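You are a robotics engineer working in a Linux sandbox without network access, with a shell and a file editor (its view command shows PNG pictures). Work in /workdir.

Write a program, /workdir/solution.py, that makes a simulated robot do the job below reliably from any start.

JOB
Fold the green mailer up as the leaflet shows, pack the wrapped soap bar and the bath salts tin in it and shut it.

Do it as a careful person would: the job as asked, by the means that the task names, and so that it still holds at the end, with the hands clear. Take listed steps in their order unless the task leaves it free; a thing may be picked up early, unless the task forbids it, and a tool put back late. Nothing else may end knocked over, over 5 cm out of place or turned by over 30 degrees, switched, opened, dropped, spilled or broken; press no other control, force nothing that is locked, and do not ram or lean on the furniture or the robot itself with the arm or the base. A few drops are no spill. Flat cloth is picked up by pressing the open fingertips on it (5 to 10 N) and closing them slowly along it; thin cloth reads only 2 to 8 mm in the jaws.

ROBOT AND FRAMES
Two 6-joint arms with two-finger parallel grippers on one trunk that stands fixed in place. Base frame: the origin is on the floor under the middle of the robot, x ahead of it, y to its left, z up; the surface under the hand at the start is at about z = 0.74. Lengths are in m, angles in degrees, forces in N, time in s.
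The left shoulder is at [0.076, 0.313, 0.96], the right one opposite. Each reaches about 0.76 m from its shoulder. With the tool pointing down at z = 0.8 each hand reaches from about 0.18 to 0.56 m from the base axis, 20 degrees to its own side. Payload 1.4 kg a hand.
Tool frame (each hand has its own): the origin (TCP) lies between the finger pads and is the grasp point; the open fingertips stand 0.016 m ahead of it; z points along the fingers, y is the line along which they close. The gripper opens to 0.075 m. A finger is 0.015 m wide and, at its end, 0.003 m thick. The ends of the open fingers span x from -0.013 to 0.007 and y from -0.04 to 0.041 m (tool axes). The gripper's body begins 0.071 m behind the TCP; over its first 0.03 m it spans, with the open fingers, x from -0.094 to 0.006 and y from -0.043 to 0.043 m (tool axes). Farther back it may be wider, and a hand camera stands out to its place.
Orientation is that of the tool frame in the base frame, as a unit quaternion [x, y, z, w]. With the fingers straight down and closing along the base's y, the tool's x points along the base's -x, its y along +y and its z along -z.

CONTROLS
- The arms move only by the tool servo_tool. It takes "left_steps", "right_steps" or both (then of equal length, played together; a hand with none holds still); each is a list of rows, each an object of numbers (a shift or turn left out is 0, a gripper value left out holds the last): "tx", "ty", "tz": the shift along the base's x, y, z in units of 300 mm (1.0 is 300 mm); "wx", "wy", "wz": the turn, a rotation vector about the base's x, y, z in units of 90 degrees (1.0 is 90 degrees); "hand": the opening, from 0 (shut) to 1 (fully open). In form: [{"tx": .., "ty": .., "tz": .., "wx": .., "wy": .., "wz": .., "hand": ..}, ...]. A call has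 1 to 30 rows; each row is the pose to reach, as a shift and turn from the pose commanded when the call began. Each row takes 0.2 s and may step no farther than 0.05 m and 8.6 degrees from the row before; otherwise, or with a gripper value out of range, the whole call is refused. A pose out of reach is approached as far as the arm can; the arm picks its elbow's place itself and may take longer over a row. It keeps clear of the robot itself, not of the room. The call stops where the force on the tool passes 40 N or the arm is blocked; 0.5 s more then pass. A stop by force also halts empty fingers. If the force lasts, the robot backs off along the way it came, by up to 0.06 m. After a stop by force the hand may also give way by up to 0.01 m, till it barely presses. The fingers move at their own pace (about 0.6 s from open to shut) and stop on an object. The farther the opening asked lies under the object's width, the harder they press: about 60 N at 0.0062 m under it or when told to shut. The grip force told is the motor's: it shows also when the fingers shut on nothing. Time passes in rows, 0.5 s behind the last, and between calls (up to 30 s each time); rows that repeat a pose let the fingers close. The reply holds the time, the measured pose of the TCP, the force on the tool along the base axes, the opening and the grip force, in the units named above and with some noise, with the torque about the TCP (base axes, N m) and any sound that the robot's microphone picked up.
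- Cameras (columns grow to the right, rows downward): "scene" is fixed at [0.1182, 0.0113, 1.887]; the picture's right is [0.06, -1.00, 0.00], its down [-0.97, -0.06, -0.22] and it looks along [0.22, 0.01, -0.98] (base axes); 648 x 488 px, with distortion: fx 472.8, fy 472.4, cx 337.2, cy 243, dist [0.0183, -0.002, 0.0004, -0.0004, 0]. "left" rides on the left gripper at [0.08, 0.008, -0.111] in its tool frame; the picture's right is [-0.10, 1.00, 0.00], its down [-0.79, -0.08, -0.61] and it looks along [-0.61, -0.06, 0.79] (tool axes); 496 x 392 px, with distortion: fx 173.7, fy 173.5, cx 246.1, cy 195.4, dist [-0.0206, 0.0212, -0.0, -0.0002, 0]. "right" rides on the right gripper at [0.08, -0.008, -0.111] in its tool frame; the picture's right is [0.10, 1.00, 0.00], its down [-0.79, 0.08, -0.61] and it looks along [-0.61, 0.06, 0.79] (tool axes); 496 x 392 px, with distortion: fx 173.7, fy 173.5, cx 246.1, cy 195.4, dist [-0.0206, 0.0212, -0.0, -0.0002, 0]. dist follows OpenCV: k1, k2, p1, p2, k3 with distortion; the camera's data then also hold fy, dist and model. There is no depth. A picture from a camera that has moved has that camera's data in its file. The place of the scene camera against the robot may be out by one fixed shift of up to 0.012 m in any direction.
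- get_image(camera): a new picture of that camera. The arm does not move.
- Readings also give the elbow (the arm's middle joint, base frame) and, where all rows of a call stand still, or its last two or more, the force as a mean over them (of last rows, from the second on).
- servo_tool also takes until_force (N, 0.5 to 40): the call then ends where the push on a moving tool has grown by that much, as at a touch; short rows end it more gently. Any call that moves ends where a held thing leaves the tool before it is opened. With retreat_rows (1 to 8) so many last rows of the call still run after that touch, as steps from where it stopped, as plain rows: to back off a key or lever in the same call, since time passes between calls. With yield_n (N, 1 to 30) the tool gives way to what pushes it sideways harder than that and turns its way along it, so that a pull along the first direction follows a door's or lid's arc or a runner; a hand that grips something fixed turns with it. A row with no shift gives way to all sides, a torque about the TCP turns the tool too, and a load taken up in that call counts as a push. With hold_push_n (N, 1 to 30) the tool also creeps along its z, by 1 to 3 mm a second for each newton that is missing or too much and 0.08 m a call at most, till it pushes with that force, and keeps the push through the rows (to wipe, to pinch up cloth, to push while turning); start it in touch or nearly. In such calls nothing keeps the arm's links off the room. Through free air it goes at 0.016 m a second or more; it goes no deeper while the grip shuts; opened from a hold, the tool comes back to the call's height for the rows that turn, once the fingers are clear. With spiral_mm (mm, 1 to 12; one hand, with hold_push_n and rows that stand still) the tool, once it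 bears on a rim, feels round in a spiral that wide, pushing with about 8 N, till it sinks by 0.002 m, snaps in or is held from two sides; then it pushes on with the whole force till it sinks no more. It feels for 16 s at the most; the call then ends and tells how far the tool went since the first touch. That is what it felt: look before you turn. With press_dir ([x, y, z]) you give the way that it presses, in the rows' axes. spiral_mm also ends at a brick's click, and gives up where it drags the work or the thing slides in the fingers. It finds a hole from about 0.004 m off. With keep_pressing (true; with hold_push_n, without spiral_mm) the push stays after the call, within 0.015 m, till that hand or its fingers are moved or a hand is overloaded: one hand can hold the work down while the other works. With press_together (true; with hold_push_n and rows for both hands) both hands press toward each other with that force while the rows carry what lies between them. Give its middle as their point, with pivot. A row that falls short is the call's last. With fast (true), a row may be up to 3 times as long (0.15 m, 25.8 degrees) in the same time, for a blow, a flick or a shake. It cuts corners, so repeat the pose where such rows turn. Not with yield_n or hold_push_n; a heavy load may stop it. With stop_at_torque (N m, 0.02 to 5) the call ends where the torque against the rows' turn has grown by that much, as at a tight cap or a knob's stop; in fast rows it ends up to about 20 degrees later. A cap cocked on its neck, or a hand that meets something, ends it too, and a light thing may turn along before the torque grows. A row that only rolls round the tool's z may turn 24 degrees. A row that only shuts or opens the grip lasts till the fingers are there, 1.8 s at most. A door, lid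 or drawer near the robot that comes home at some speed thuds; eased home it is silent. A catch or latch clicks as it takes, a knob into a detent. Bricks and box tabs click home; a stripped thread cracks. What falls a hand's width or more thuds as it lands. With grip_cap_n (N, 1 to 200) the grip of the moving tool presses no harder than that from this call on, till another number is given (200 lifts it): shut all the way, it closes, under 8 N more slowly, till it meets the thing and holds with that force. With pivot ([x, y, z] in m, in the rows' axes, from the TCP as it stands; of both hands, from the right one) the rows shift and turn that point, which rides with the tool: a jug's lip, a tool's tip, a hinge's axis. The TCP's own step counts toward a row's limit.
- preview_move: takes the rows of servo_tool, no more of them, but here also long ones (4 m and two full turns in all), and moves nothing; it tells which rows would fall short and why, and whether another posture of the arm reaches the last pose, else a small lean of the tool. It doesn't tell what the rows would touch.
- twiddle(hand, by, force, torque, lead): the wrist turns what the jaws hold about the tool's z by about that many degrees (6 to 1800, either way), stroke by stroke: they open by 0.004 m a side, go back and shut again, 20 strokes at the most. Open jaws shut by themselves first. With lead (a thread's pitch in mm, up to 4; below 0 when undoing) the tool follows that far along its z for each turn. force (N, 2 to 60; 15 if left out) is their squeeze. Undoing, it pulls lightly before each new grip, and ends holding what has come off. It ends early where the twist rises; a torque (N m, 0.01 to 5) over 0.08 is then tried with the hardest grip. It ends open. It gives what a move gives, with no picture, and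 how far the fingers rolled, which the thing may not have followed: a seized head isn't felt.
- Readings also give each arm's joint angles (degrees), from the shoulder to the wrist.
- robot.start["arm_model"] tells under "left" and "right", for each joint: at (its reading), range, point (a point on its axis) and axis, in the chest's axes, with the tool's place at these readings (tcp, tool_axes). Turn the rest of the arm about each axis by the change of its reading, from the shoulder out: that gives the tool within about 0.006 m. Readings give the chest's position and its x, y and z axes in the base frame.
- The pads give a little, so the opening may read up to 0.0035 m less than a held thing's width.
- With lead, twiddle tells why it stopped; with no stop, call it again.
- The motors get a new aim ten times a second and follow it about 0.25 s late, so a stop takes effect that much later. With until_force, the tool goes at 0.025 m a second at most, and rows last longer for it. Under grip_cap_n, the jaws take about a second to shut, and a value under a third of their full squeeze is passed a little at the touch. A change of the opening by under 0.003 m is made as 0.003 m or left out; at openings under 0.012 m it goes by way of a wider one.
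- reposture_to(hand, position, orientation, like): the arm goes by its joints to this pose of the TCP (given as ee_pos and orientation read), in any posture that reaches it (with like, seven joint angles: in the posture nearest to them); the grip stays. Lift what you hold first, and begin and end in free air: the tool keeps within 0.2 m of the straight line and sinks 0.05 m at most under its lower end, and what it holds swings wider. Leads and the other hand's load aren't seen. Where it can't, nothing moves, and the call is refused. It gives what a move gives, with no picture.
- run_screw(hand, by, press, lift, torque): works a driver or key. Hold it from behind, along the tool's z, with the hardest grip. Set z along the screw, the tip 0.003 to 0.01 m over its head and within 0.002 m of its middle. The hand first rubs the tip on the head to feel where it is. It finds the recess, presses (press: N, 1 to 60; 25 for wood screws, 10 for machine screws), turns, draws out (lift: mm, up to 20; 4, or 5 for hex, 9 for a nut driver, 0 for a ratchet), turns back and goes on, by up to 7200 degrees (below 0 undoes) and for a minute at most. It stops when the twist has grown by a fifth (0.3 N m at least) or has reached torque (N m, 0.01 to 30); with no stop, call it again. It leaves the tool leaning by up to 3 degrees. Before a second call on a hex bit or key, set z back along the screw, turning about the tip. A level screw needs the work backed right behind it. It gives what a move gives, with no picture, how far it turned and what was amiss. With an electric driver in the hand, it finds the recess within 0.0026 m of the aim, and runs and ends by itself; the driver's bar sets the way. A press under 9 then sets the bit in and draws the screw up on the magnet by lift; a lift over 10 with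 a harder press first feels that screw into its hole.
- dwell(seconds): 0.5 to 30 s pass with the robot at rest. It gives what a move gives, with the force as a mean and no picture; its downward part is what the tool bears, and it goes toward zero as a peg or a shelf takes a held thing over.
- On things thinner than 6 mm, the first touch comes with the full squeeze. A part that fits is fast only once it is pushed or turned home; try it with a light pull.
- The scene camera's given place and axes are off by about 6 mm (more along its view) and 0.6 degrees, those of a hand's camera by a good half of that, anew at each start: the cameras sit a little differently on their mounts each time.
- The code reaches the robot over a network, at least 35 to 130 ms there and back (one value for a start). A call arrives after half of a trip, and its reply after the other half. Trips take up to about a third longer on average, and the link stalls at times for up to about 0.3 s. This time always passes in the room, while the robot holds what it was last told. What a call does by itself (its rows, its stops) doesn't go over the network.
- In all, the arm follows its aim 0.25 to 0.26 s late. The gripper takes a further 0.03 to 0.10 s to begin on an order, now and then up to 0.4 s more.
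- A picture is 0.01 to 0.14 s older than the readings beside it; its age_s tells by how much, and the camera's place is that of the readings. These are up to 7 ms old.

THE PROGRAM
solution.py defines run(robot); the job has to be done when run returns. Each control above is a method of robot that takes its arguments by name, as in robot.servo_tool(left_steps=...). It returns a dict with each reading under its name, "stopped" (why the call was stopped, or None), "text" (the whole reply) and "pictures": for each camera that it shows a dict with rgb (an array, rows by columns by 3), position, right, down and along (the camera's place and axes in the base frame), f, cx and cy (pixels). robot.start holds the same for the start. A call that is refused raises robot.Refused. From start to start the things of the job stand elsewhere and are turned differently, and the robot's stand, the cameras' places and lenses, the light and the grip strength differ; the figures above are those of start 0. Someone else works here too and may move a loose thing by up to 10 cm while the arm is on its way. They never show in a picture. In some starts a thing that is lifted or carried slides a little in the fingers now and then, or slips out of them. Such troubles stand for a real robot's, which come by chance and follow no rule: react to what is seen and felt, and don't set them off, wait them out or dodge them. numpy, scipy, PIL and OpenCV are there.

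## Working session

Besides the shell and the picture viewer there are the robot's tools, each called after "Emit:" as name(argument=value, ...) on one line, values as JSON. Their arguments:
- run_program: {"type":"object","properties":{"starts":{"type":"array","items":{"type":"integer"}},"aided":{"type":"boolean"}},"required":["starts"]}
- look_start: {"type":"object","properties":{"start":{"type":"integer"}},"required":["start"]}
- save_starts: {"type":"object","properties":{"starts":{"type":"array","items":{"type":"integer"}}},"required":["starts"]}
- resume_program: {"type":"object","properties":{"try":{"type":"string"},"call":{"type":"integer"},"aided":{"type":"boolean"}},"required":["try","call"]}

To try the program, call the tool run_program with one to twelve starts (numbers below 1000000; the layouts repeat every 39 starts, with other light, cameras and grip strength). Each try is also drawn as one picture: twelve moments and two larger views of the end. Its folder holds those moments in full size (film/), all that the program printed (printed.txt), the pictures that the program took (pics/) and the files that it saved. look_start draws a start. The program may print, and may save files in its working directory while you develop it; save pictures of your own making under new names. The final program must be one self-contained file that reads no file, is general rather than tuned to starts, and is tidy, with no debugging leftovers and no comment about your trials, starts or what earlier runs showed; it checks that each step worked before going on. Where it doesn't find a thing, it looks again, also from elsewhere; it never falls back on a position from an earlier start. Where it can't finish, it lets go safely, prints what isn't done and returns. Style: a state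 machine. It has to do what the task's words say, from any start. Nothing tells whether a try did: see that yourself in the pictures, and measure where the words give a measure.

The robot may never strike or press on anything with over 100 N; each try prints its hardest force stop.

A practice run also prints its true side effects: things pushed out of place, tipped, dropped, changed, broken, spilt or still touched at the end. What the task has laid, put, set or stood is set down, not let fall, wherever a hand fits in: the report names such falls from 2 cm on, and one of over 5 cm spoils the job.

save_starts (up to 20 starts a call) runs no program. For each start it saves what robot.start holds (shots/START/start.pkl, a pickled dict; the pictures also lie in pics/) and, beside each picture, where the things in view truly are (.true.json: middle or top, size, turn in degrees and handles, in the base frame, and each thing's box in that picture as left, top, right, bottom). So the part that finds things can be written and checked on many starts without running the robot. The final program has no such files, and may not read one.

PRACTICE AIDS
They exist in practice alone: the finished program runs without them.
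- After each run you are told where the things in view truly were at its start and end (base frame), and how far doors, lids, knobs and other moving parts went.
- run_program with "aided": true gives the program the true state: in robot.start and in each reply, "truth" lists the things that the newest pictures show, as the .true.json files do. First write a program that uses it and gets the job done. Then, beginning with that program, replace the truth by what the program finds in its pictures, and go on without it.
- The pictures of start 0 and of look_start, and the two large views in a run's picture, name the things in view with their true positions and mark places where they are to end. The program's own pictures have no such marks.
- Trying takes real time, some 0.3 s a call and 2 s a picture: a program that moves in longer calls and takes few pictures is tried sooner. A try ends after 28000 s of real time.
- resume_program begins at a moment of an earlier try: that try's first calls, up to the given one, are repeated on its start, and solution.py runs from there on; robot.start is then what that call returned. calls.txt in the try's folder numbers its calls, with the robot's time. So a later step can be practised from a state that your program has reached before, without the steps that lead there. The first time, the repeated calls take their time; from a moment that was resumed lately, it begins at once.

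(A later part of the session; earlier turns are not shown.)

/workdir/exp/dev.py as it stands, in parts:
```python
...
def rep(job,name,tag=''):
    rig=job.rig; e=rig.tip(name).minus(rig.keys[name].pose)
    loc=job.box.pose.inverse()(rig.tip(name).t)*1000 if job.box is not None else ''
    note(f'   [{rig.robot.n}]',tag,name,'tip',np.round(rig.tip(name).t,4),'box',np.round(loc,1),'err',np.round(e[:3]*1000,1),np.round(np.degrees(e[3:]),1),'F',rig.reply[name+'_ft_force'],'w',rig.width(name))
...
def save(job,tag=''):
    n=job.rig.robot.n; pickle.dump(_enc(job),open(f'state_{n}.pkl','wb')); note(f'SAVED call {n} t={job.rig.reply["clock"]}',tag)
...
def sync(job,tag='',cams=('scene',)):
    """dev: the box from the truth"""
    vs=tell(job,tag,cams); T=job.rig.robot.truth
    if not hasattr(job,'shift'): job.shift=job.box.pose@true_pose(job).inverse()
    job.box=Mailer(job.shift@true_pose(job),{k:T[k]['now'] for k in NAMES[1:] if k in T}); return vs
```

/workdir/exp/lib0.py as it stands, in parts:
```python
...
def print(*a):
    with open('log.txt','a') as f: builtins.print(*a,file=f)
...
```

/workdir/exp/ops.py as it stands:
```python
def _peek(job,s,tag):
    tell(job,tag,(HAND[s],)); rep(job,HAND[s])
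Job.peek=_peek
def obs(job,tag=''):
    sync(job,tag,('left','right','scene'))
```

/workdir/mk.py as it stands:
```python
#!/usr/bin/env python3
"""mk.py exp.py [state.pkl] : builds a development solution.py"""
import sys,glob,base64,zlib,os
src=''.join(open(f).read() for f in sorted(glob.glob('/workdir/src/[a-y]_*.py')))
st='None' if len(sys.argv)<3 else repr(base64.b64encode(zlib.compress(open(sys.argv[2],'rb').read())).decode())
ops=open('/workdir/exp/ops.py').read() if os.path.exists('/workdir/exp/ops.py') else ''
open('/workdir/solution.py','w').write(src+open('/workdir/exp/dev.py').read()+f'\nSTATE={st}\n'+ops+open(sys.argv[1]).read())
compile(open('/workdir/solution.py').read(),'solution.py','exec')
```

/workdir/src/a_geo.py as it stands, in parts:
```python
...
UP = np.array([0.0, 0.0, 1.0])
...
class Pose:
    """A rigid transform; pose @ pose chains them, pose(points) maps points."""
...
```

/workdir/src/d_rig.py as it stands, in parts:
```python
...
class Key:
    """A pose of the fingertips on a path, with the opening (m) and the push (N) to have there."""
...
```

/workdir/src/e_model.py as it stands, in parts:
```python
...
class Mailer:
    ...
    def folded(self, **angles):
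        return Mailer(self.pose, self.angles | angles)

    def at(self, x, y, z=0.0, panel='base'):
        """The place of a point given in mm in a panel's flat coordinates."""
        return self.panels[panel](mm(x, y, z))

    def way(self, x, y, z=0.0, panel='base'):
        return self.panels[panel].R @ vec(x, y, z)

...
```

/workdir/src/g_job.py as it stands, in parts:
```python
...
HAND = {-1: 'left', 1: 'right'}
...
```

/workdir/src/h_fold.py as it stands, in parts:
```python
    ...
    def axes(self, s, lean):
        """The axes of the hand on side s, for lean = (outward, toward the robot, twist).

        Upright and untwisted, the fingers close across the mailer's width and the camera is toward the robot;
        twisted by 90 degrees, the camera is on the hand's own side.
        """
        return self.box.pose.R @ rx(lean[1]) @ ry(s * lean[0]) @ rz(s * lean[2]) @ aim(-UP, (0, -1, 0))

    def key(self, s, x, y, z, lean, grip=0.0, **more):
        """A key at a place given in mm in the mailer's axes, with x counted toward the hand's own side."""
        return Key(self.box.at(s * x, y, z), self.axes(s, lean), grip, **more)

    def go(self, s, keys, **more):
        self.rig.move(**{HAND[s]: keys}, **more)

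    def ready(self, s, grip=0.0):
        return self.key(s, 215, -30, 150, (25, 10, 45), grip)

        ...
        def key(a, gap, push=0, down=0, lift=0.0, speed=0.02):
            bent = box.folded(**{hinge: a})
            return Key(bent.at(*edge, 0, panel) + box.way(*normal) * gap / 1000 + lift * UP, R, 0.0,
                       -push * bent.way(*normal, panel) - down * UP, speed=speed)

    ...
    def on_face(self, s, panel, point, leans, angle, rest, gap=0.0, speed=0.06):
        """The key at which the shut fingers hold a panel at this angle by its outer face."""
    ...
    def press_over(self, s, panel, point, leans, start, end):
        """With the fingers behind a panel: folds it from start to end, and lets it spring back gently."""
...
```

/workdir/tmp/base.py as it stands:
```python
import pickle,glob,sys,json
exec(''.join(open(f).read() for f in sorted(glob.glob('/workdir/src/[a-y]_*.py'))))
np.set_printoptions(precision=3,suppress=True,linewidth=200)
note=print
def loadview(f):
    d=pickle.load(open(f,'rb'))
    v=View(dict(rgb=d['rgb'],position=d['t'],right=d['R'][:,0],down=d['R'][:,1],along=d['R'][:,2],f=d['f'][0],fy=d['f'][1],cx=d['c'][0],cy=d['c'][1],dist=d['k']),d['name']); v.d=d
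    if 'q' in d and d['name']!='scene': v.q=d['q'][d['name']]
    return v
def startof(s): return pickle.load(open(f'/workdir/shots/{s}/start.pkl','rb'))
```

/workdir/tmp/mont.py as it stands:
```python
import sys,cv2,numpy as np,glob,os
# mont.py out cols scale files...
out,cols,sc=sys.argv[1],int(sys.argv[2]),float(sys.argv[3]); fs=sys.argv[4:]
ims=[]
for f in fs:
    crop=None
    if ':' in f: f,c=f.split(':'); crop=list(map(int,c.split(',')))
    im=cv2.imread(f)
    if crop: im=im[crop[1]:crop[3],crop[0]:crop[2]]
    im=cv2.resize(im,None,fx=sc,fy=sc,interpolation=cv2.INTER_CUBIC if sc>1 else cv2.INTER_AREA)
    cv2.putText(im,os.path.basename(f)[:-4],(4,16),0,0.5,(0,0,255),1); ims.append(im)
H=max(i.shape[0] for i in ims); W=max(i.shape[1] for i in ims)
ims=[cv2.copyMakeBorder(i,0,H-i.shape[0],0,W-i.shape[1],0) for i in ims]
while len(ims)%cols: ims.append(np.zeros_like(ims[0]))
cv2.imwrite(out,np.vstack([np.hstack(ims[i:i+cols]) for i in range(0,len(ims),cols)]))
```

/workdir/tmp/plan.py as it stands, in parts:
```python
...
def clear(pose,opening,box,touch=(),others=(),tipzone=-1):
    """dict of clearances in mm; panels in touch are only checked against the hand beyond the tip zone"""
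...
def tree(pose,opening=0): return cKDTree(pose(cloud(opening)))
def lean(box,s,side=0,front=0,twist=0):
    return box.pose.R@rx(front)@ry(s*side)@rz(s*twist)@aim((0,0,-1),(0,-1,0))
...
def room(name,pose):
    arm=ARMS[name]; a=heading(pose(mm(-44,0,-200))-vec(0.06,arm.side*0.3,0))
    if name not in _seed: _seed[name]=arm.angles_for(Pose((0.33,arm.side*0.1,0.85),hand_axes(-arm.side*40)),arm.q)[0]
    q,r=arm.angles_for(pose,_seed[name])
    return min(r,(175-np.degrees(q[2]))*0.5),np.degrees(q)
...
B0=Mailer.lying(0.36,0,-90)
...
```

View /workdir/tmp/m.png

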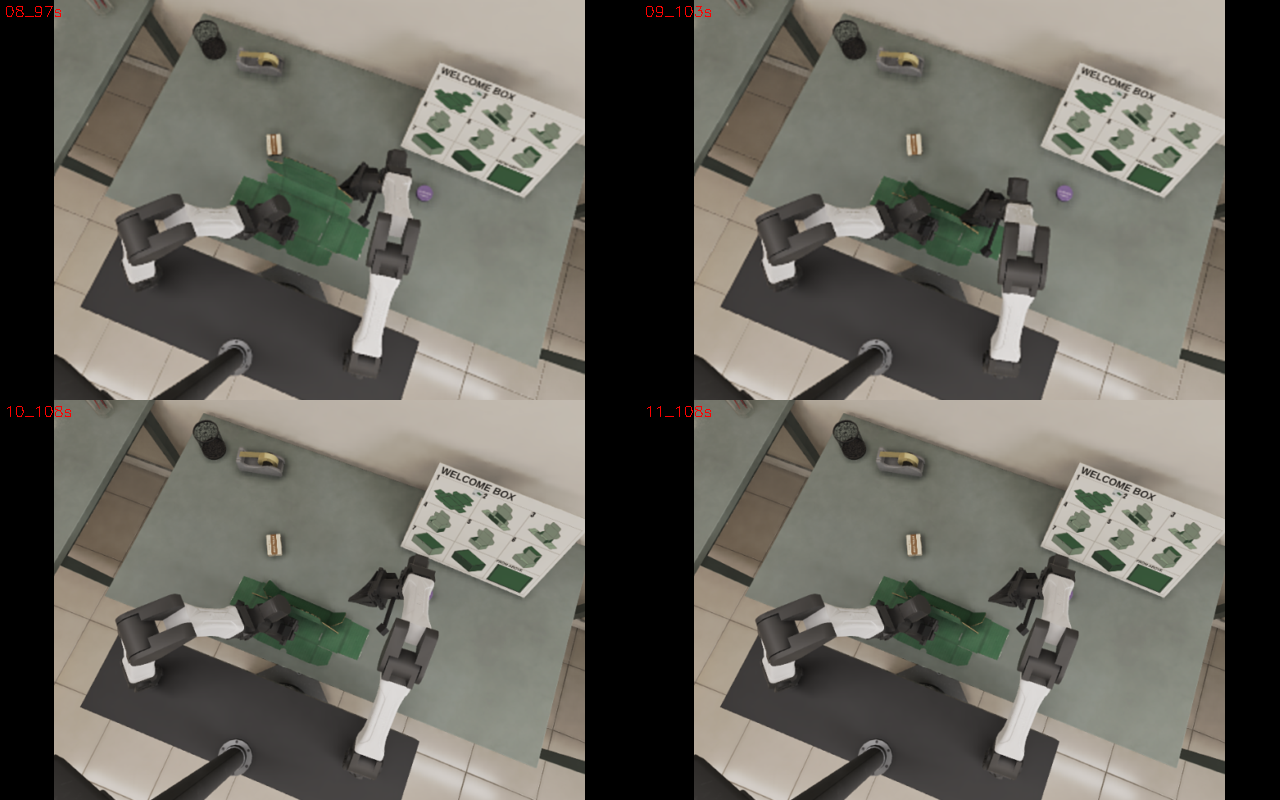

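```bash
cd /workdir; cat > exp/e21.py <<'E'
def main(job):
    rig=job.rig; sync(job); s=-1
    K=lambda x,y,z,l,**k: job.key(s,x,y,z,l,**k)
    job.go(s,[K(15,-36,1,(30,12,90)),K(18,-45,10,(30,15,90),speed=0.04),K(25,-85,15,(30,22,90),speed=0.05)]); obs(job,'drawn back')
    job.go(s,[K(70,-120,60,(30,22,90)),K(160,-120,120,(30,15,70)),job.ready(s)]); obs(job,'away'); save(job)
E
./mk.py exp/e21.py runs/029_start8/state_75.pkl
```

```text
(no output)
```

Emit:
resume_program(try="029_start8", call=75, aided=true)

```text
start 8: the program ran to its end; ended at 115 s after 9 calls; force stops 0; side effects: none; picture: runs/030_start8/film.png
truly, at the start (base frame, m): green mailer middle [0.437, -0.01, 0.741], turned -93.0 degrees; wrapped soap bar middle [0.572, 0.149, 0.749], turned -123.0 degrees; green mailer inside top [0.441, -0.011, 0.742], turned -93.0 degrees; bath salts tin middle [0.582, -0.338, 0.749], turned 94.0 degrees; green mailer left inner wall middle [0.447, 0.178, 0.741], turned to 0.0 degrees (shut 90.0, open 0.0); green mailer left wall top middle [0.445, 0.145, 0.741], turned to 0.0 degrees (shut 90.0, open 0.0); green mailer right inner wall middle [0.428, -0.198, 0.741], turned to 0.0 degrees (shut 90.0, open 0.0); green mailer left front ear middle [0.358, 0.107, 0.741], turned to -0.0 degrees (shut 90.0, open 0.0); green mailer left outer wall middle [0.443, 0.111, 0.741], turned to -0.0 degrees (shut 90.0, open 0.0); green mailer right wall top middle [0.43, -0.165, 0.741], turned to 0.0 degrees (shut 90.0, open 0.0)
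truly, at the end (base frame, m): green mailer middle [0.37, 0.002, 0.741], turned -92.0 degrees; wrapped soap bar middle [0.559, 0.167, 0.749], turned -153.0 degrees; green mailer inside top [0.374, 0.002, 0.742], turned -92.0 degrees; bath salts tin middle [0.582, -0.338, 0.749], turned 94.0 degrees; green mailer right lid wing middle [0.463, -0.108, 0.849], turned to 9.3 degrees (shut 90.0, open 0.0); green mailer right back ear middle [0.433, -0.113, 0.769], turned to -16.4 degrees (shut 90.0, open 0.0); green mailer lid middle [0.469, -0.002, 0.846], turned to -28.8 degrees (shut 90.0, open 0.0); green mailer right outer wall middle [0.365, -0.12, 0.741], turned to 0.0 degrees (shut 90.0, open 0.0); green mailer right wall top middle [0.364, -0.153, 0.741], turned to 0.0 degrees (shut 90.0, open 0.0); green mailer right inner wall middle [0.363, -0.186, 0.741], turned to 0.0 degrees (shut 90.0, open 0.0); green mailer back wall middle [0.431, -0.001, 0.772], turned to 81.3 degrees (shut 90.0, open 0.0); green mailer tuck flap middle [0.52, -0.004, 0.911], turned to -1.3 degrees (shut 90.0, open 0.0); green mailer left inner wall middle [0.378, 0.19, 0.741], turned to 0.0 degrees (shut 90.0, open 0.0); green mailer left wall top middle [0.376, 0.157, 0.741], turned to 0.0 degrees (shut 90.0, open 0.0); green mailer left lid wing middle [0.474, 0.103, 0.847], turned to 1.3 degrees (shut 90.0, open 0.0); green mailer left outer wall middle [0.375, 0.124, 0.741], turned to 0.0 degrees (shut 90.0, open 0.0)
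truly, parts that move: green mailer left inner wall turns from 90 (shut) to 0 (open) degrees: 0 at the start, 0 to 0 on the way, 0 at the end; green mailer left wall top turns from 90 (shut) to 0 (open) degrees: 0 at the start, 0 to 0 on the way, 0 at the end; green mailer right inner wall turns from 90 (shut) to 0 (open) degrees: 0 at the start, 0 to 0 on the way, 0 at the end; green mailer left front ear turns from 90 (shut) to 0 (open) degrees: -0 at the start, -0 to -0 on the way, 0 at the end; green mailer left outer wall turns from 90 (shut) to 0 (open) degrees: -0 at the start, -0 to -0 on the way, 0 at the end; green mailer right wall top turns from 90 (shut) to 0 (open) degrees: 0 at the start, 0 to 0 on the way, 0 at the end; green mailer right front ear turns from 90 (shut) to 0 (open) degrees: 0 at the start, 0 to 0 on the way, 0 at the end; green mailer right outer wall turns from 90 (shut) to 0 (open) degrees: -0 at the start, -0 to -0 on the way, 0 at the end
```

```bash
cd /workdir; ./lg; ./last 3 0.8 '*' 6
```

```text
== /workdir/runs/030_start8
[76]  M [0.37, 0.002, 0.741] yaw -92.0 tilt 0 back=152 lid=-58 earBR=-34 wingR=9 earBL=-35 wingL=1
   TEXT 77 the left forearm leant on something, up to 5 N
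[80] drawn back M [0.37, 0.002, 0.741] yaw -92.0 tilt 0 back=81 lid=-29 earBR=-16 wingR=9
[84] away M [0.37, 0.002, 0.741] yaw -92.0 tilt 0 back=81 lid=-29 tuck=-1 earBR=-16 wingR=9 wingL=1
SAVED call 84 t=114.4 
SAVED call 84 t=114.4 end
```

View /workdir/tmp/m.png

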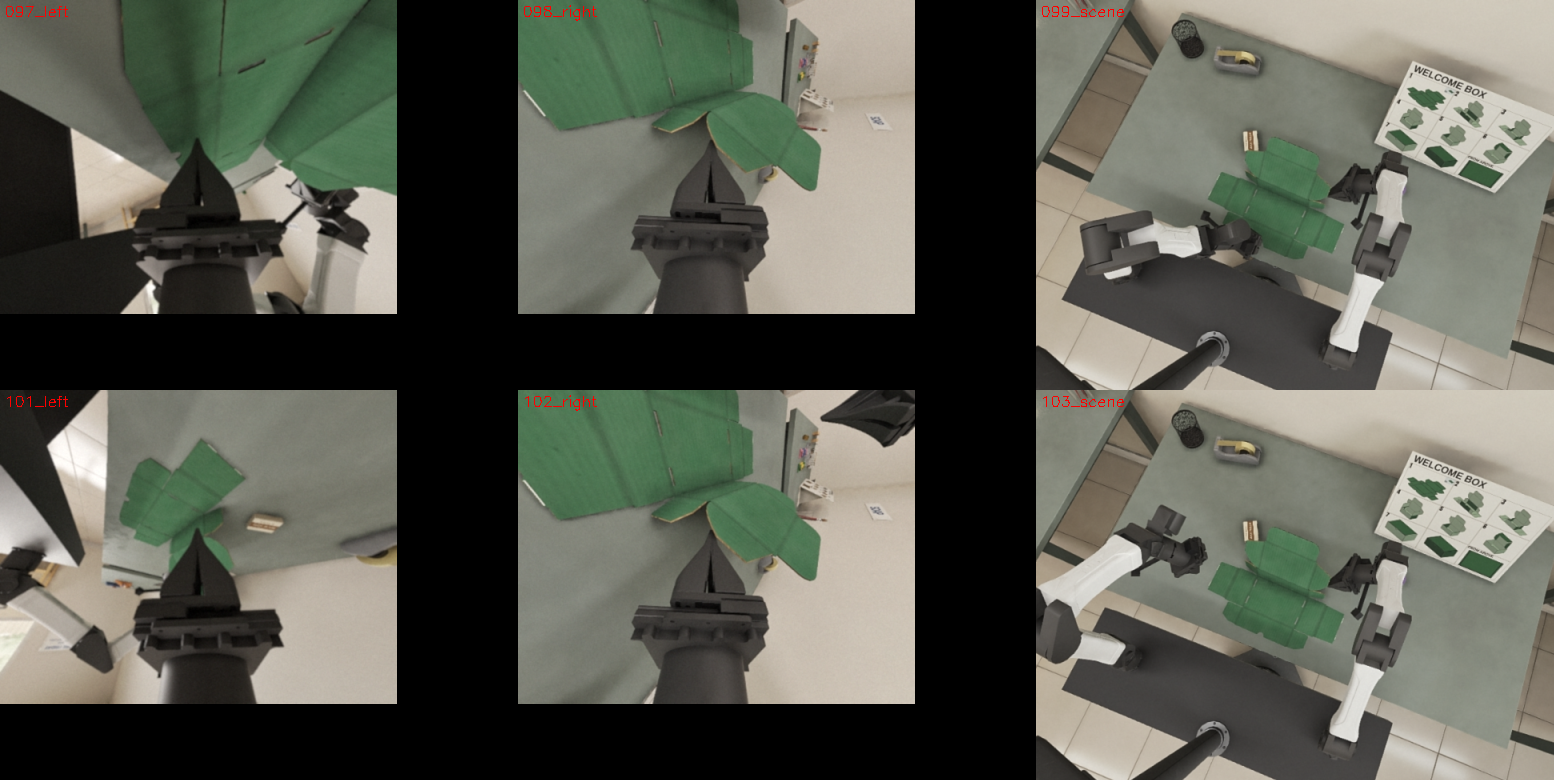

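```bash
cd /workdir; cat > tmp/p2.py <<'E'
exec(open('/workdir/tmp/plan.py').read())
b=B0.folded(back=82,lid=-28)
pin=Pose(b.at(-72,24,1),lean(b,-1,25,10,90)); T=[tree(pin)]
print('pin',room('left',pin), {k:round(v) for k,v in clear(pin,0,b).items()})
for a,r in ((0,62),(30,62),(60,60),(90,52),(130,50)):
    bb=b.folded(front=a); p=bb.at(55,-56-r,-3 if a>50 else 0,'front')
    print('angle',a)
    for side in (10,20,30,45):
        row=[]
        for fr in (-20,-10,0,10,20,30,45):
            P=Pose(p,lean(bb,1,side,fr,90)); c=clear(P,0,bb,('front',),T); c.pop('front',0); n=min(c,key=c.get)
            row.append(f"{fr}:{room('right',P)[0]:.0f}/{c[n]:.0f}{n[:5]}")
        print('  side',side,' '.join(row))
E
python3 tmp/p2.py
```

```text
pin (np.float64(26.821133715514385), array([ 33.165,  31.44 , 121.358,   3.858,  74.392, -56.004])) {'back': 18, 'lid': 18, 'tuck': 59, 'earBR': 60, 'wingR': 60, 'earBL': 13, 'wingL': 14, 'table': 15}
angle 0
  side 10 -20:33/-5hand -10:29/8hand 0:22/19table 10:5/17table 20:-11/15table 30:-25/12table 45:-40/7table
  side 20 -20:28/3hand -10:24/10hand 0:20/17table 10:3/15table 20:-15/13table 30:-30/10table 45:-48/6table
  side 30 -20:24/10table -10:20/13table 0:16/14table 10:1/13table 20:-17/10table 30:-33/8table 45:-53/4table
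  side 45 -20:19/6table -10:14/8table 0:11/10table 10:1/8table 20:-15/6table 30:-30/4table 45:-56/1table
angle 30
  side 10 -20:35/-10hand -10:30/-2hand 0:26/12hand 10:13/26earFR 20:-3/26earFR 30:-16/26earFR 45:-32/26earFR
  side 20 -20:30/1hand -10:26/9hand 0:22/21hand 10:16/25earFR 20:3/25earFR 30:-8/25earFR 45:-35/25earFR
  side 30 -20:26/21hand -10:21/22earFR 0:17/22earFR 10:14/22earFR 20:4/22earFR 30:-6/22earFR 45:-29/23earFR
  side 45 -20:20/17earFR -10:16/17earFR 0:12/17earFR 10:8/17earFR 20:5/17earFR 30:0/18earFR 45:-26/18earFR
angle 60
  side 10 -20:36/-9hand -10:33/-4hand 0:29/7hand 10:25/19hand 20:18/25earFR 30:5/25earFR 45:-11/25earFR
  side 20 -20:33/7hand -10:29/14hand 0:24/24earFR 10:20/24earFR 20:17/25earFR 30:11/25earFR 45:-15/25earFR
  side 30 -20:29/21earFR -10:24/21earFR 0:20/21earFR 10:16/21earFR 20:13/21earFR 30:9/22earFR 45:-10/22earFR
  side 45 -20:23/15earFR -10:19/15earFR 0:15/16earFR 10:11/15earFR 20:7/16earFR 30:4/16earFR 45:-7/17earFR
angle 90
  side 10 -20:31/-10hand -10:36/-8hand 0:32/-3hand 10:27/4hand 20:24/13hand 30:20/24hand 45:13/25earFR
  side 20 -20:37/5hand -10:32/9hand 0:27/16hand 10:23/22hand 20:19/22earFR 30:16/23earFR 45:11/24earFR
  side 30 -20:33/17earFR -10:28/17earFR 0:23/18earFR 10:19/18earFR 20:15/18earFR 30:11/19earFR 45:6/20earFR
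  side 45 -20:27/10earFR -10:22/10earFR 0:18/11earFR 10:14/12earFR 20:10/13earFR 30:7/13earFR 45:0/14earFR
angle 130
  side 10 -20:28/-10hand -10:40/-11hand 0:35/-10hand 10:30/-10hand 20:26/-10hand 30:22/-8hand 45:14/9hand
  side 20 -20:37/-2hand -10:36/2hand 0:30/6hand 10:26/8hand 20:21/9hand 30:17/11hand 45:13/24hand
  side 30 -20:37/17hand -10:32/18earFR 0:26/19earFR 10:22/20earFR 20:17/21earFR 30:14/22earFR 45:9/23earFR
  side 45 -20:31/11earFR -10:26/11earFR 0:22/12earFR 10:17/13earFR 20:13/15earFR 30:10/16earFR 45:6/18earFR
```

```bash
cd /workdir; cat > exp/e22.py <<'E'
def main(job):
    rig=job.rig; sync(job); s=1; b=job.box
    K=lambda x,y,z,l,**k: job.key(s,x,y,z,l,**k)
    job.go(s,[K(200,60,130,(40,0,20)),job.ready(s)])
    job.pin(-s,72,24,(25,10,90)); rep(job,HAND[-s]); obs(job,'pinned'); save(job)
    leans={0:(22,-8,90),60:(25,5,90),110:(30,25,90)}
    def ln(a): return [np.interp(a,list(leans),c) for c in np.transpose(list(leans.values()))]
    def key(a,gap,push=0,down=0,lift=0.0,speed=0.025):
        bent=b.folded(front=a)
        return Key(bent.at(s*55,-117.6,0,'front')+b.way(0,-1,0)*gap/1000+lift*UP,job.axes(s,ln(a)),0.0,push*bent.way(0,1,0,'front')-down*UP+bent.way(0,0,1,'front')*min(a,15+0.4*(a-15))*0.041,speed=speed)
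    job.go(s,[key(0,14,lift=0.07,speed=None),key(0,14,lift=0.015,speed=None)])
    job.go(s,[key(0,14,speed=0.04),key(0,14,0,3),key(0,2,2,3),key(0,2,5,2)]); job.peek(s,'at edge')
    job.go(s,[key(a,2,np.interp(a,[20,60],[5,1.5])) for a in range(5,31,5)]); job.peek(s,'30')
    job.go(s,[key(a,2,np.interp(a,[20,60],[5,1.5])) for a in range(35,61,5)]); job.peek(s,'60')
    job.go(s,[job.on_face(s,'front',(s*55,-106),leans,a,0) for a in (70,80,90)]); job.peek(s,'90')
    job.press_over(s,'front',(s*55,-106),leans,90,160)
    obs(job,'front'); save(job)
E
./mk.py exp/e22.py runs/030_start8/state_84.pkl
```

```text
(no output)
```

Emit:
resume_program(try="030_start8", call=84, aided=true)

```text
start 8: the program ran to its end; ended at 145 s after 24 calls; force stops 0; side effects: pillow box is still touched; picture: runs/031_start8/film.png
truly, at the start (base frame, m): green mailer middle [0.437, -0.01, 0.741], turned -93.0 degrees; wrapped soap bar middle [0.572, 0.149, 0.749], turned -123.0 degrees; green mailer inside top [0.441, -0.011, 0.742], turned -93.0 degrees; bath salts tin middle [0.582, -0.338, 0.749], turned 94.0 degrees; green mailer left inner wall middle [0.447, 0.178, 0.741], turned to 0.0 degrees (shut 90.0, open 0.0); green mailer left wall top middle [0.445, 0.145, 0.741], turned to 0.0 degrees (shut 90.0, open 0.0); green mailer right inner wall middle [0.428, -0.198, 0.741], turned to 0.0 degrees (shut 90.0, open 0.0); green mailer left front ear middle [0.358, 0.107, 0.741], turned to -0.0 degrees (shut 90.0, open 0.0); green mailer left outer wall middle [0.443, 0.111, 0.741], turned to -0.0 degrees (shut 90.0, open 0.0); green mailer right wall top middle [0.43, -0.165, 0.741], turned to 0.0 degrees (shut 90.0, open 0.0)
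truly, at the end (base frame, m): green mailer middle [0.36, 0.0, 0.741], turned -97.0 degrees; wrapped soap bar middle [0.559, 0.167, 0.749], turned -153.0 degrees; green mailer inside top [0.364, -0.001, 0.742], turned -97.0 degrees; bath salts tin middle [0.582, -0.338, 0.749], turned 94.0 degrees; green mailer left outer wall middle [0.374, 0.121, 0.741], turned to 0.5 degrees (shut 90.0, open 0.0); green mailer left back ear middle [0.44, 0.103, 0.769], turned to -16.6 degrees (shut 90.0, open 0.0); green mailer left wall top middle [0.377, 0.154, 0.742], turned to 0.0 degrees (shut 90.0, open 0.0); green mailer back wall middle [0.42, -0.007, 0.772], turned to 81.1 degrees (shut 90.0, open 0.0); green mailer left inner wall middle [0.381, 0.187, 0.742], turned to 0.0 degrees (shut 90.0, open 0.0); green mailer left front ear middle [0.288, 0.122, 0.741], turned to 0.5 degrees (shut 90.0, open 0.0); green mailer left lid wing middle [0.471, 0.093, 0.847], turned to 1.3 degrees (shut 90.0, open 0.0); green mailer right front ear middle [0.262, -0.103, 0.741], turned to 0.0 degrees (shut 90.0, open 0.0); green mailer front wall middle [0.274, 0.009, 0.741], turned to -0.0 degrees (shut 90.0, open 0.0); green mailer lid middle [0.458, -0.012, 0.846], turned to -28.8 degrees (shut 90.0, open 0.0); green mailer right outer wall middle [0.346, -0.122, 0.741], turned to -0.0 degrees (shut 90.0, open 0.0); green mailer right wall top middle [0.342, -0.155, 0.741], turned to 0.0 degrees (shut 90.0, open 0.0)
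truly, parts that move: green mailer left inner wall turns from 90 (shut) to 0 (open) degrees: 0 at the start, 0 to 0 on the way, 0 at the end; green mailer left wall top turns from 90 (shut) to 0 (open) degrees: 0 at the start, 0 to 0 on the way, 0 at the end; green mailer right inner wall turns from 90 (shut) to 0 (open) degrees: 0 at the start, 0 to 0 on the way, 0 at the end; green mailer left front ear turns from 90 (shut) to 0 (open) degrees: -0 at the start, -0 to 0.5 on the way, 0.5 at the end; green mailer left outer wall turns from 90 (shut) to 0 (open) degrees: -0 at the start, -0 to 0.5 on the way, 0.5 at the end; green mailer right wall top turns from 90 (shut) to 0 (open) degrees: 0 at the start, 0 to 0 on the way, 0 at the end; green mailer front wall turns from 90 (shut) to 0 (open) degrees: 0 at the start, 0 to 0 on the way, -0 at the end; green mailer back wall turns from 90 (shut) to 0 (open) degrees: 151.5 at the start, 81.1 to 151.5 on the way, 81.1 at the end
```

```bash
cd /workdir; ./lg; ./last 4 0.8 '*' 8
```

```text
== /workdir/runs/031_start8
[85]  M [0.37, 0.002, 0.741] yaw -92.0 tilt 0 back=81 lid=-29 tuck=-1 earBR=-16 wingR=9 wingL=1
   [87]  left tip [0.3895 0.0693 0.7406] box [-75.9  19.2  -0.4] err [-4.6  4.1 -1.4] [0.9 0.9 0.5] F [0.0, 1.4, 18.7] w 0.0
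[90] pinned M [0.36, 0.0, 0.741] yaw -97.0 tilt 0 back=81 lid=-29 wingR=9 outerL=0 earFL=0 earBL=-17 wingL=1
SAVED call 90 t=122.2 
[93] at edge M [0.36, 0.0, 0.741] yaw -97.0 tilt 0 back=81 lid=-29 outerL=0 earFL=0 earBL=-17 wingL=1
   [93]  right tip [ 0.2356 -0.0541  0.7454] box [  63.2 -112.9    4.4] err [-8.3 -0.3  4.4] [-0.1  1.9 -0.2] F [-9.3, -2.2, 9.3] w 0.0
[95] 30 M [0.36, 0.0, 0.741] yaw -96.0 tilt 0 back=81 earBR=-16 outerL=0 earFL=0 earBL=-17 wingL=1
   [95]  right tip [ 0.278  -0.0514  0.7744] box [ 54.6 -71.3  33.4] err [25.9  2.9  2.6] [ 0.7 -5.  -1.4] F [3.8, 2.3, -2.9] w 0.0
[97] 60 M [0.36, 0.0, 0.741] yaw -96.0 tilt 0 back=81 earBR=-16 outerL=0 earFL=0 earBL=-17 wingL=1
   [97]  right tip [ 0.2864 -0.0542  0.7957] box [ 56.2 -62.6  54.7] err [11.8  1.3  1.3] [ 0.1 -2.4 -1. ] F [1.0, 0.4, -2.2] w 0.0
[99] 90 M [0.36, 0.0, 0.741] yaw -96.0 tilt 0 back=81 earBR=-16 outerL=0 earFL=0 earBL=-17 wingL=1
   [99]  right tip [ 0.3013 -0.0533  0.795 ] box [ 53.2 -47.9  54. ] err [11.7  0.1  4. ] [ 0.3 -2.1 -1.1] F [2.5, 2.5, -2.0] w 0.0
[104] pressed front 160 M [0.36, 0.0, 0.741] yaw -97.0 tilt 0 back=81 earBR=-16 outerL=0 earFL=0 earBL=-17
   [104]  right tip [ 0.3311 -0.07    0.7589] box [ 65.6 -16.1  17.9] err [ -4.6 -10.1 -10. ] [-2.   1.5 -0.5] F [1.6, 0.1, -3.0] w 0.0
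[108] front M [0.36, 0.0, 0.741] yaw -97.0 tilt 0 back=81 lid=-29 outerL=0 earFL=0 earBL=-17 wingL=1
SAVED call 108 t=144.8 
SAVED call 108 t=144.8 end
```

View /workdir/tmp/m.png

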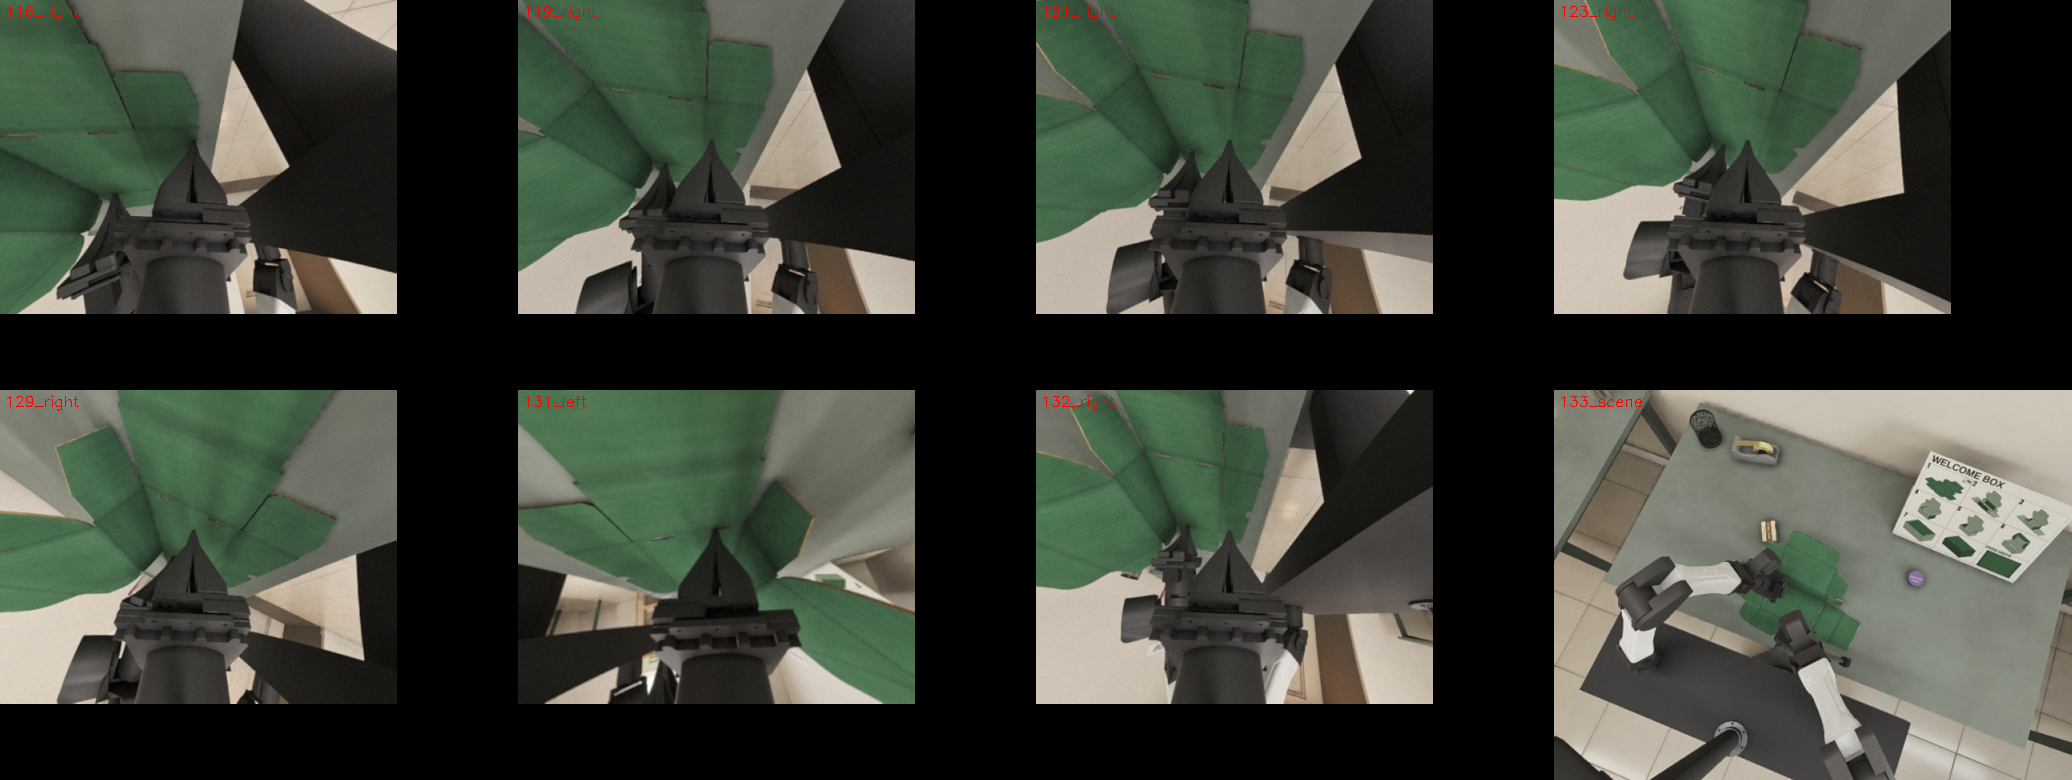

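```bash
cd /workdir; python3 - <<'E'
s=open('exp/e22.py').read()
s=s.replace("""    job.go(s,[K(200,60,130,(40,0,20)),job.ready(s)])
    job.pin(-s,72,24,(25,10,90)); rep(job,HAND[-s]); obs(job,'pinned'); save(job)
""","")
open('exp/e23.py','w').write(s)
E
./mk.py exp/e23.py runs/031_start8/state_90.pkl
```

```text
(no output)
```

Emit:
resume_program(try="031_start8", call=90, aided=true)

```text
start 8: the program ran to its end; ended at 129 s after 5 calls; force stops 1, the hardest at 40 N; side effects: pillow box is still touched; picture: runs/032_start8/film.png
truly, at the start (base frame, m): green mailer middle [0.437, -0.01, 0.741], turned -93.0 degrees; wrapped soap bar middle [0.572, 0.149, 0.749], turned -123.0 degrees; green mailer inside top [0.441, -0.011, 0.742], turned -93.0 degrees; bath salts tin middle [0.582, -0.338, 0.749], turned 94.0 degrees; green mailer left inner wall middle [0.447, 0.178, 0.741], turned to 0.0 degrees (shut 90.0, open 0.0); green mailer left wall top middle [0.445, 0.145, 0.741], turned to 0.0 degrees (shut 90.0, open 0.0); green mailer right inner wall middle [0.428, -0.198, 0.741], turned to 0.0 degrees (shut 90.0, open 0.0); green mailer left front ear middle [0.358, 0.107, 0.741], turned to -0.0 degrees (shut 90.0, open 0.0); green mailer left outer wall middle [0.443, 0.111, 0.741], turned to -0.0 degrees (shut 90.0, open 0.0); green mailer right wall top middle [0.43, -0.165, 0.741], turned to 0.0 degrees (shut 90.0, open 0.0)
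truly, at the end (base frame, m): green mailer middle [0.367, -0.003, 0.741], turned -93.0 degrees; wrapped soap bar middle [0.559, 0.167, 0.749], turned -153.0 degrees; green mailer inside top [0.371, -0.003, 0.742], turned -93.0 degrees; bath salts tin middle [0.582, -0.338, 0.749], turned 94.0 degrees; green mailer left outer wall middle [0.372, 0.119, 0.741], turned to 0.3 degrees (shut 90.0, open 0.0); green mailer left back ear middle [0.44, 0.106, 0.769], turned to -16.6 degrees (shut 90.0, open 0.0); green mailer front wall middle [0.28, 0.001, 0.741], turned to 0.0 degrees (shut 90.0, open 0.0); green mailer right front ear middle [0.276, -0.112, 0.741], turned to 0.0 degrees (shut 90.0, open 0.0); green mailer left wall top middle [0.374, 0.152, 0.741], turned to 0.0 degrees (shut 90.0, open 0.0); green mailer back wall middle [0.428, -0.006, 0.772], turned to 79.5 degrees (shut 90.0, open 0.0); green mailer left inner wall middle [0.375, 0.185, 0.742], turned to 0.0 degrees (shut 90.0, open 0.0); green mailer left front ear middle [0.286, 0.114, 0.741], turned to 0.6 degrees (shut 90.0, open 0.0); green mailer left lid wing middle [0.474, 0.098, 0.846], turned to 1.3 degrees (shut 90.0, open 0.0); green mailer right outer wall middle [0.361, -0.125, 0.741], turned to 0.0 degrees (shut 90.0, open 0.0); green mailer lid middle [0.469, -0.007, 0.844], turned to -28.9 degrees (shut 90.0, open 0.0); green mailer right wall top middle [0.36, -0.158, 0.741], turned to 0.0 degrees (shut 90.0, open 0.0)
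truly, parts that move: green mailer left inner wall turns from 90 (shut) to 0 (open) degrees: 0 at the start, 0 to 0 on the way, 0 at the end; green mailer left wall top turns from 90 (shut) to 0 (open) degrees: 0 at the start, 0 to 0 on the way, 0 at the end; green mailer right inner wall turns from 90 (shut) to 0 (open) degrees: 0 at the start, 0 to 0 on the way, 0 at the end; green mailer left front ear turns from 90 (shut) to 0 (open) degrees: -0 at the start, -0 to 0.6 on the way, 0.6 at the end; green mailer left outer wall turns from 90 (shut) to 0 (open) degrees: -0 at the start, -0 to 0.5 on the way, 0.3 at the end; green mailer right wall top turns from 90 (shut) to 0 (open) degrees: 0 at the start, 0 to 0 on the way, 0 at the end; green mailer right lid wing turns from 90 (shut) to 0 (open) degrees: 9.3 at the start, 9.3 to 9.4 on the way, 9.4 at the end; green mailer right back ear turns from 90 (shut) to 0 (open) degrees: -16.4 at the start, -16.4 to -16.4 on the way, -16.4 at the end
```

```bash
cd /workdir; ./lg; ./last 4 0.8 '*' 8
```

```text
== /workdir/runs/032_start8
[91]  M [0.36, 0.0, 0.741] yaw -97.0 tilt 0 back=81 lid=-29 wingR=9 outerL=0 earFL=0 earBL=-17 wingL=1
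[94] at edge M [0.36, 0.0, 0.741] yaw -97.0 tilt 0 back=81 lid=-29 outerL=0 earFL=0 earBL=-17 wingL=1
   [94]  right tip [ 0.2212 -0.045   0.7443] box [  56.2 -128.4    3.3] err [-8.9  0.   3.3] [-0.   2.1 -0.1] F [-9.4, -2.0, 7.8] w 0.0
   TEXT 95 stops so far: 1, the hardest at 40 N
   TEXT 95 stopped in row 4 (left hand): the force on the tool passed its limit at 40 N (the readings are from after the stop); the commanded pose is now the measured one
Traceback (most recent call last):
  File "solution.py", line 853, in run
    try: main(job)
         ~~~~^^^^^
  File "solution.py", line 885, in main
    job.go(s,[key(a,2,np.interp(a,[20,60],[5,1.5])) for a in range(5,31,5)]); job.peek(s,'30')
    ~~~~~~^^^^^^^^^^^^^^^^^^^^^^^^^^^^^^^^^^^^^^^^^^^^^^^^^^^^^^^^^^^^^^^^^^
  File "solution.py", line 726, in go
    self.rig.move(**{HAND[s]: keys}, **more)
    ~~~~~~~~~~~~~^^^^^^^^^^^^^^^^^^^^^^^^^^^
  File "solution.py", line 361, in move
    self.send(orders, {'grip_cap_n': squeeze} if squeeze else {})
    ~~~~~~~~~^^^^^^^^^^^^^^^^^^^^^^^^^^^^^^^^^^^^^^^^^^^^^^^^^^^^
  File "solution.py", line 401, in send
    raise Trouble(f"a move was stopped: {self.reply['stopped'] or 'out of reach'}")
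<run_path>.Trouble: a move was stopped: stopped in row 4 (left hand): the force on the tool passed its limit at 40 N (the readings are from after the stop); the commanded pose is now the measured one

SAVED call 95 t=128.8 end
```

View /workdir/tmp/m.png

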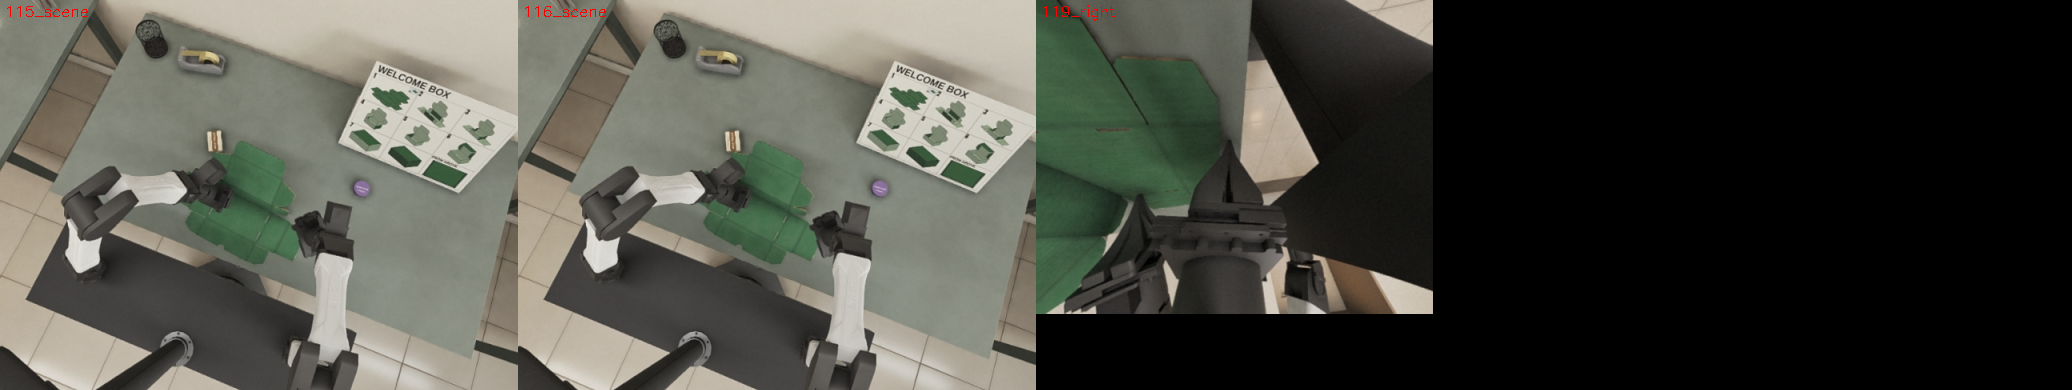

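```bash
cd /workdir; cat > tmp/p2.py <<'E'
exec(open('/workdir/tmp/plan.py').read())
b=B0.folded(back=82,lid=-28,earBL=-17,earBR=-17)
for px,py,pl in ((72,24,(25,10,90)),(40,28,(30,10,90)),(25,28,(32,10,90)),(10,28,(35,10,90)),(0,28,(40,10,90)),(25,28,(40,10,90))):
    pin=Pose(b.at(-px,py,1),lean(b,-1,*pl)); T=[tree(pin)]
    print('pin',px,py,pl,round(room('left',pin)[0]), {k:round(v) for k,v in clear(pin,0,b).items() if v<25})
    for X in (40,55,70):
      row=[]
      for a,r,l in ((0,62,(25,-8,90)),(30,62,(28,-3,90)),(60,60,(30,10,90)),(90,52,(32,22,90)),(130,50,(35,35,90)),(160,50,(35,40,90))):
        bb=b.folded(front=a); p=bb.at(X,-56-r,-3 if a>50 else 0,'front')
        P=Pose(p,lean(bb,1,*l)); c=clear(P,0,bb,('front',),T); c.pop('front',0); n=min(c,key=c.get)
        row.append(f"{a}:{room('right',P)[0]:.0f}/{c[n]:.0f}{n[:5]}/h{c['hand']:.0f}/p{min(v for k,v in clear(pin,0,bb).items() if k!='table'):.0f}")
      print('   X',X,' '.join(row))
E
python3 tmp/p2.py; python3 tmp/mont.py tmp/m.png 2 1.2 $(ls runs/032_start8/film/*.png | tail -4)
```

```text
pin 72 24 (25, 10, 90) 27 {'back': 18, 'lid': 18, 'earBL': 17, 'wingL': 14, 'table': 15}
   X 40 0:22/10hand/h10/p14 30:21/19hand/h19/p14 60:17/34earFR/h41/p14 90:15/31earFR/h37/p14 130:12/30hand/h30/p7 160:12/18hand/h18/p6
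   X 55 0:21/14table/h16/p14 30:19/23earFR/h30/p14 60:16/21earFR/h51/p14 90:13/18earFR/h48/p14 130:10/20earFR/h42/p7 160:10/20earFR/h31/p6
   X 70 0:20/14table/h27/p14 30:18/10earFR/h43/p14 60:15/8earFR/h61/p14 90:12/5earFR/h61/p14 130:9/9earFR/h55/p7 160:9/8earFR/h44/p6
pin 40 28 (30, 10, 90) 28 {'back': 6, 'lid': 5, 'earBL': 10, 'wingL': 6, 'table': 14}
   X 40 0:22/10hand/h10/p5 30:21/13hand/h13/p5 60:17/34hand/h34/p5 90:15/25hand/h25/p5 130:12/12hand/h12/p5 160:12/4hand/h4/p5
   X 55 0:21/11hand/h11/p5 30:19/17hand/h17/p5 60:16/21earFR/h39/p5 90:13/18earFR/h34/p5 130:10/20earFR/h24/p5 160:10/13hand/h13/p5
   X 70 0:20/14table/h16/p5 30:18/10earFR/h26/p5 60:15/8earFR/h48/p5 90:12/5earFR/h44/p5 130:9/9earFR/h37/p5 160:9/8earFR/h26/p5
pin 25 28 (32, 10, 90) 28 {'back': 5, 'lid': 4, 'earBL': 20, 'wingL': 13, 'table': 13}
   X 40 0:22/8hand/h8/p4 30:21/11hand/h11/p4 60:17/28hand/h28/p4 90:15/20hand/h20/p4 130:12/4hand/h4/p4 160:12/0hand/h0/p4
   X 55 0:21/9hand/h9/p4 30:19/13hand/h13/p4 60:16/21earFR/h35/p4 90:13/18earFR/h26/p4 130:10/14hand/h14/p4 160:10/5hand/h5/p4
   X 70 0:20/12hand/h12/p4 30:18/10earFR/h19/p4 60:15/8earFR/h41/p4 90:12/5earFR/h36/p4 130:9/9earFR/h26/p4 160:9/8earFR/h16/p4
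pin 10 28 (35, 10, 90) 29 {'back': 3, 'lid': 3, 'wingL': 20, 'table': 12}
   X 40 0:22/8hand/h8/p3 30:21/11hand/h11/p3 60:17/24hand/h24/p3 90:15/17hand/h17/p3 130:12/1hand/h1/p2 160:12/-4hand/h-4/p3
   X 55 0:21/9hand/h9/p3 30:19/11hand/h11/p3 60:16/21earFR/h30/p3 90:13/18earFR/h22/p3 130:10/8hand/h8/p2 160:10/1hand/h1/p3
   X 70 0:20/10hand/h10/p3 30:18/10earFR/h14/p3 60:15/8earFR/h37/p3 90:12/5earFR/h29/p3 130:9/9earFR/h18/p2 160:9/8hand/h8/p3
pin 0 28 (40, 10, 90) 28 {'back': 1, 'lid': 2, 'wingL': 20, 'table': 11}
   X 40 0:22/9hand/h9/p1 30:21/11hand/h11/p1 60:17/24hand/h24/p1 90:15/17hand/h17/p1 130:12/2hand/h2/p-1 160:12/-4hand/h-4/p1
   X 55 0:21/9hand/h9/p1 30:19/11hand/h11/p1 60:16/21earFR/h30/p1 90:13/18earFR/h21/p1 130:10/7hand/h7/p-1 160:10/2hand/h2/p1
   X 70 0:20/9hand/h9/p1 30:18/10earFR/h14/p1 60:15/8earFR/h37/p1 90:12/5earFR/h29/p1 130:9/9earFR/h17/p-1 160:9/8hand/h8/p1
pin 25 28 (40, 10, 90) 26 {'back': 1, 'lid': 2, 'earBL': 8, 'wingL': 5, 'table': 11}
   X 40 0:22/10hand/h10/p1 30:21/12hand/h12/p1 60:17/34earFR/h34/p1 90:15/26hand/h26/p1 130:12/13hand/h13/p-1 160:12/5hand/h5/p1
   X 55 0:21/12hand/h12/p1 30:19/20hand/h20/p1 60:16/21earFR/h41/p1 90:13/18earFR/h36/p1 130:10/20earFR/h26/p-1 160:10/16hand/h16/p1
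   X 70 0:20/14table/h18/p1 30:18/10earFR/h29/p1 60:15/8earFR/h50/p1 90:12/5earFR/h47/p1 130:9/9earFR/h37/p-1 160:9/8earFR/h27/p1
```

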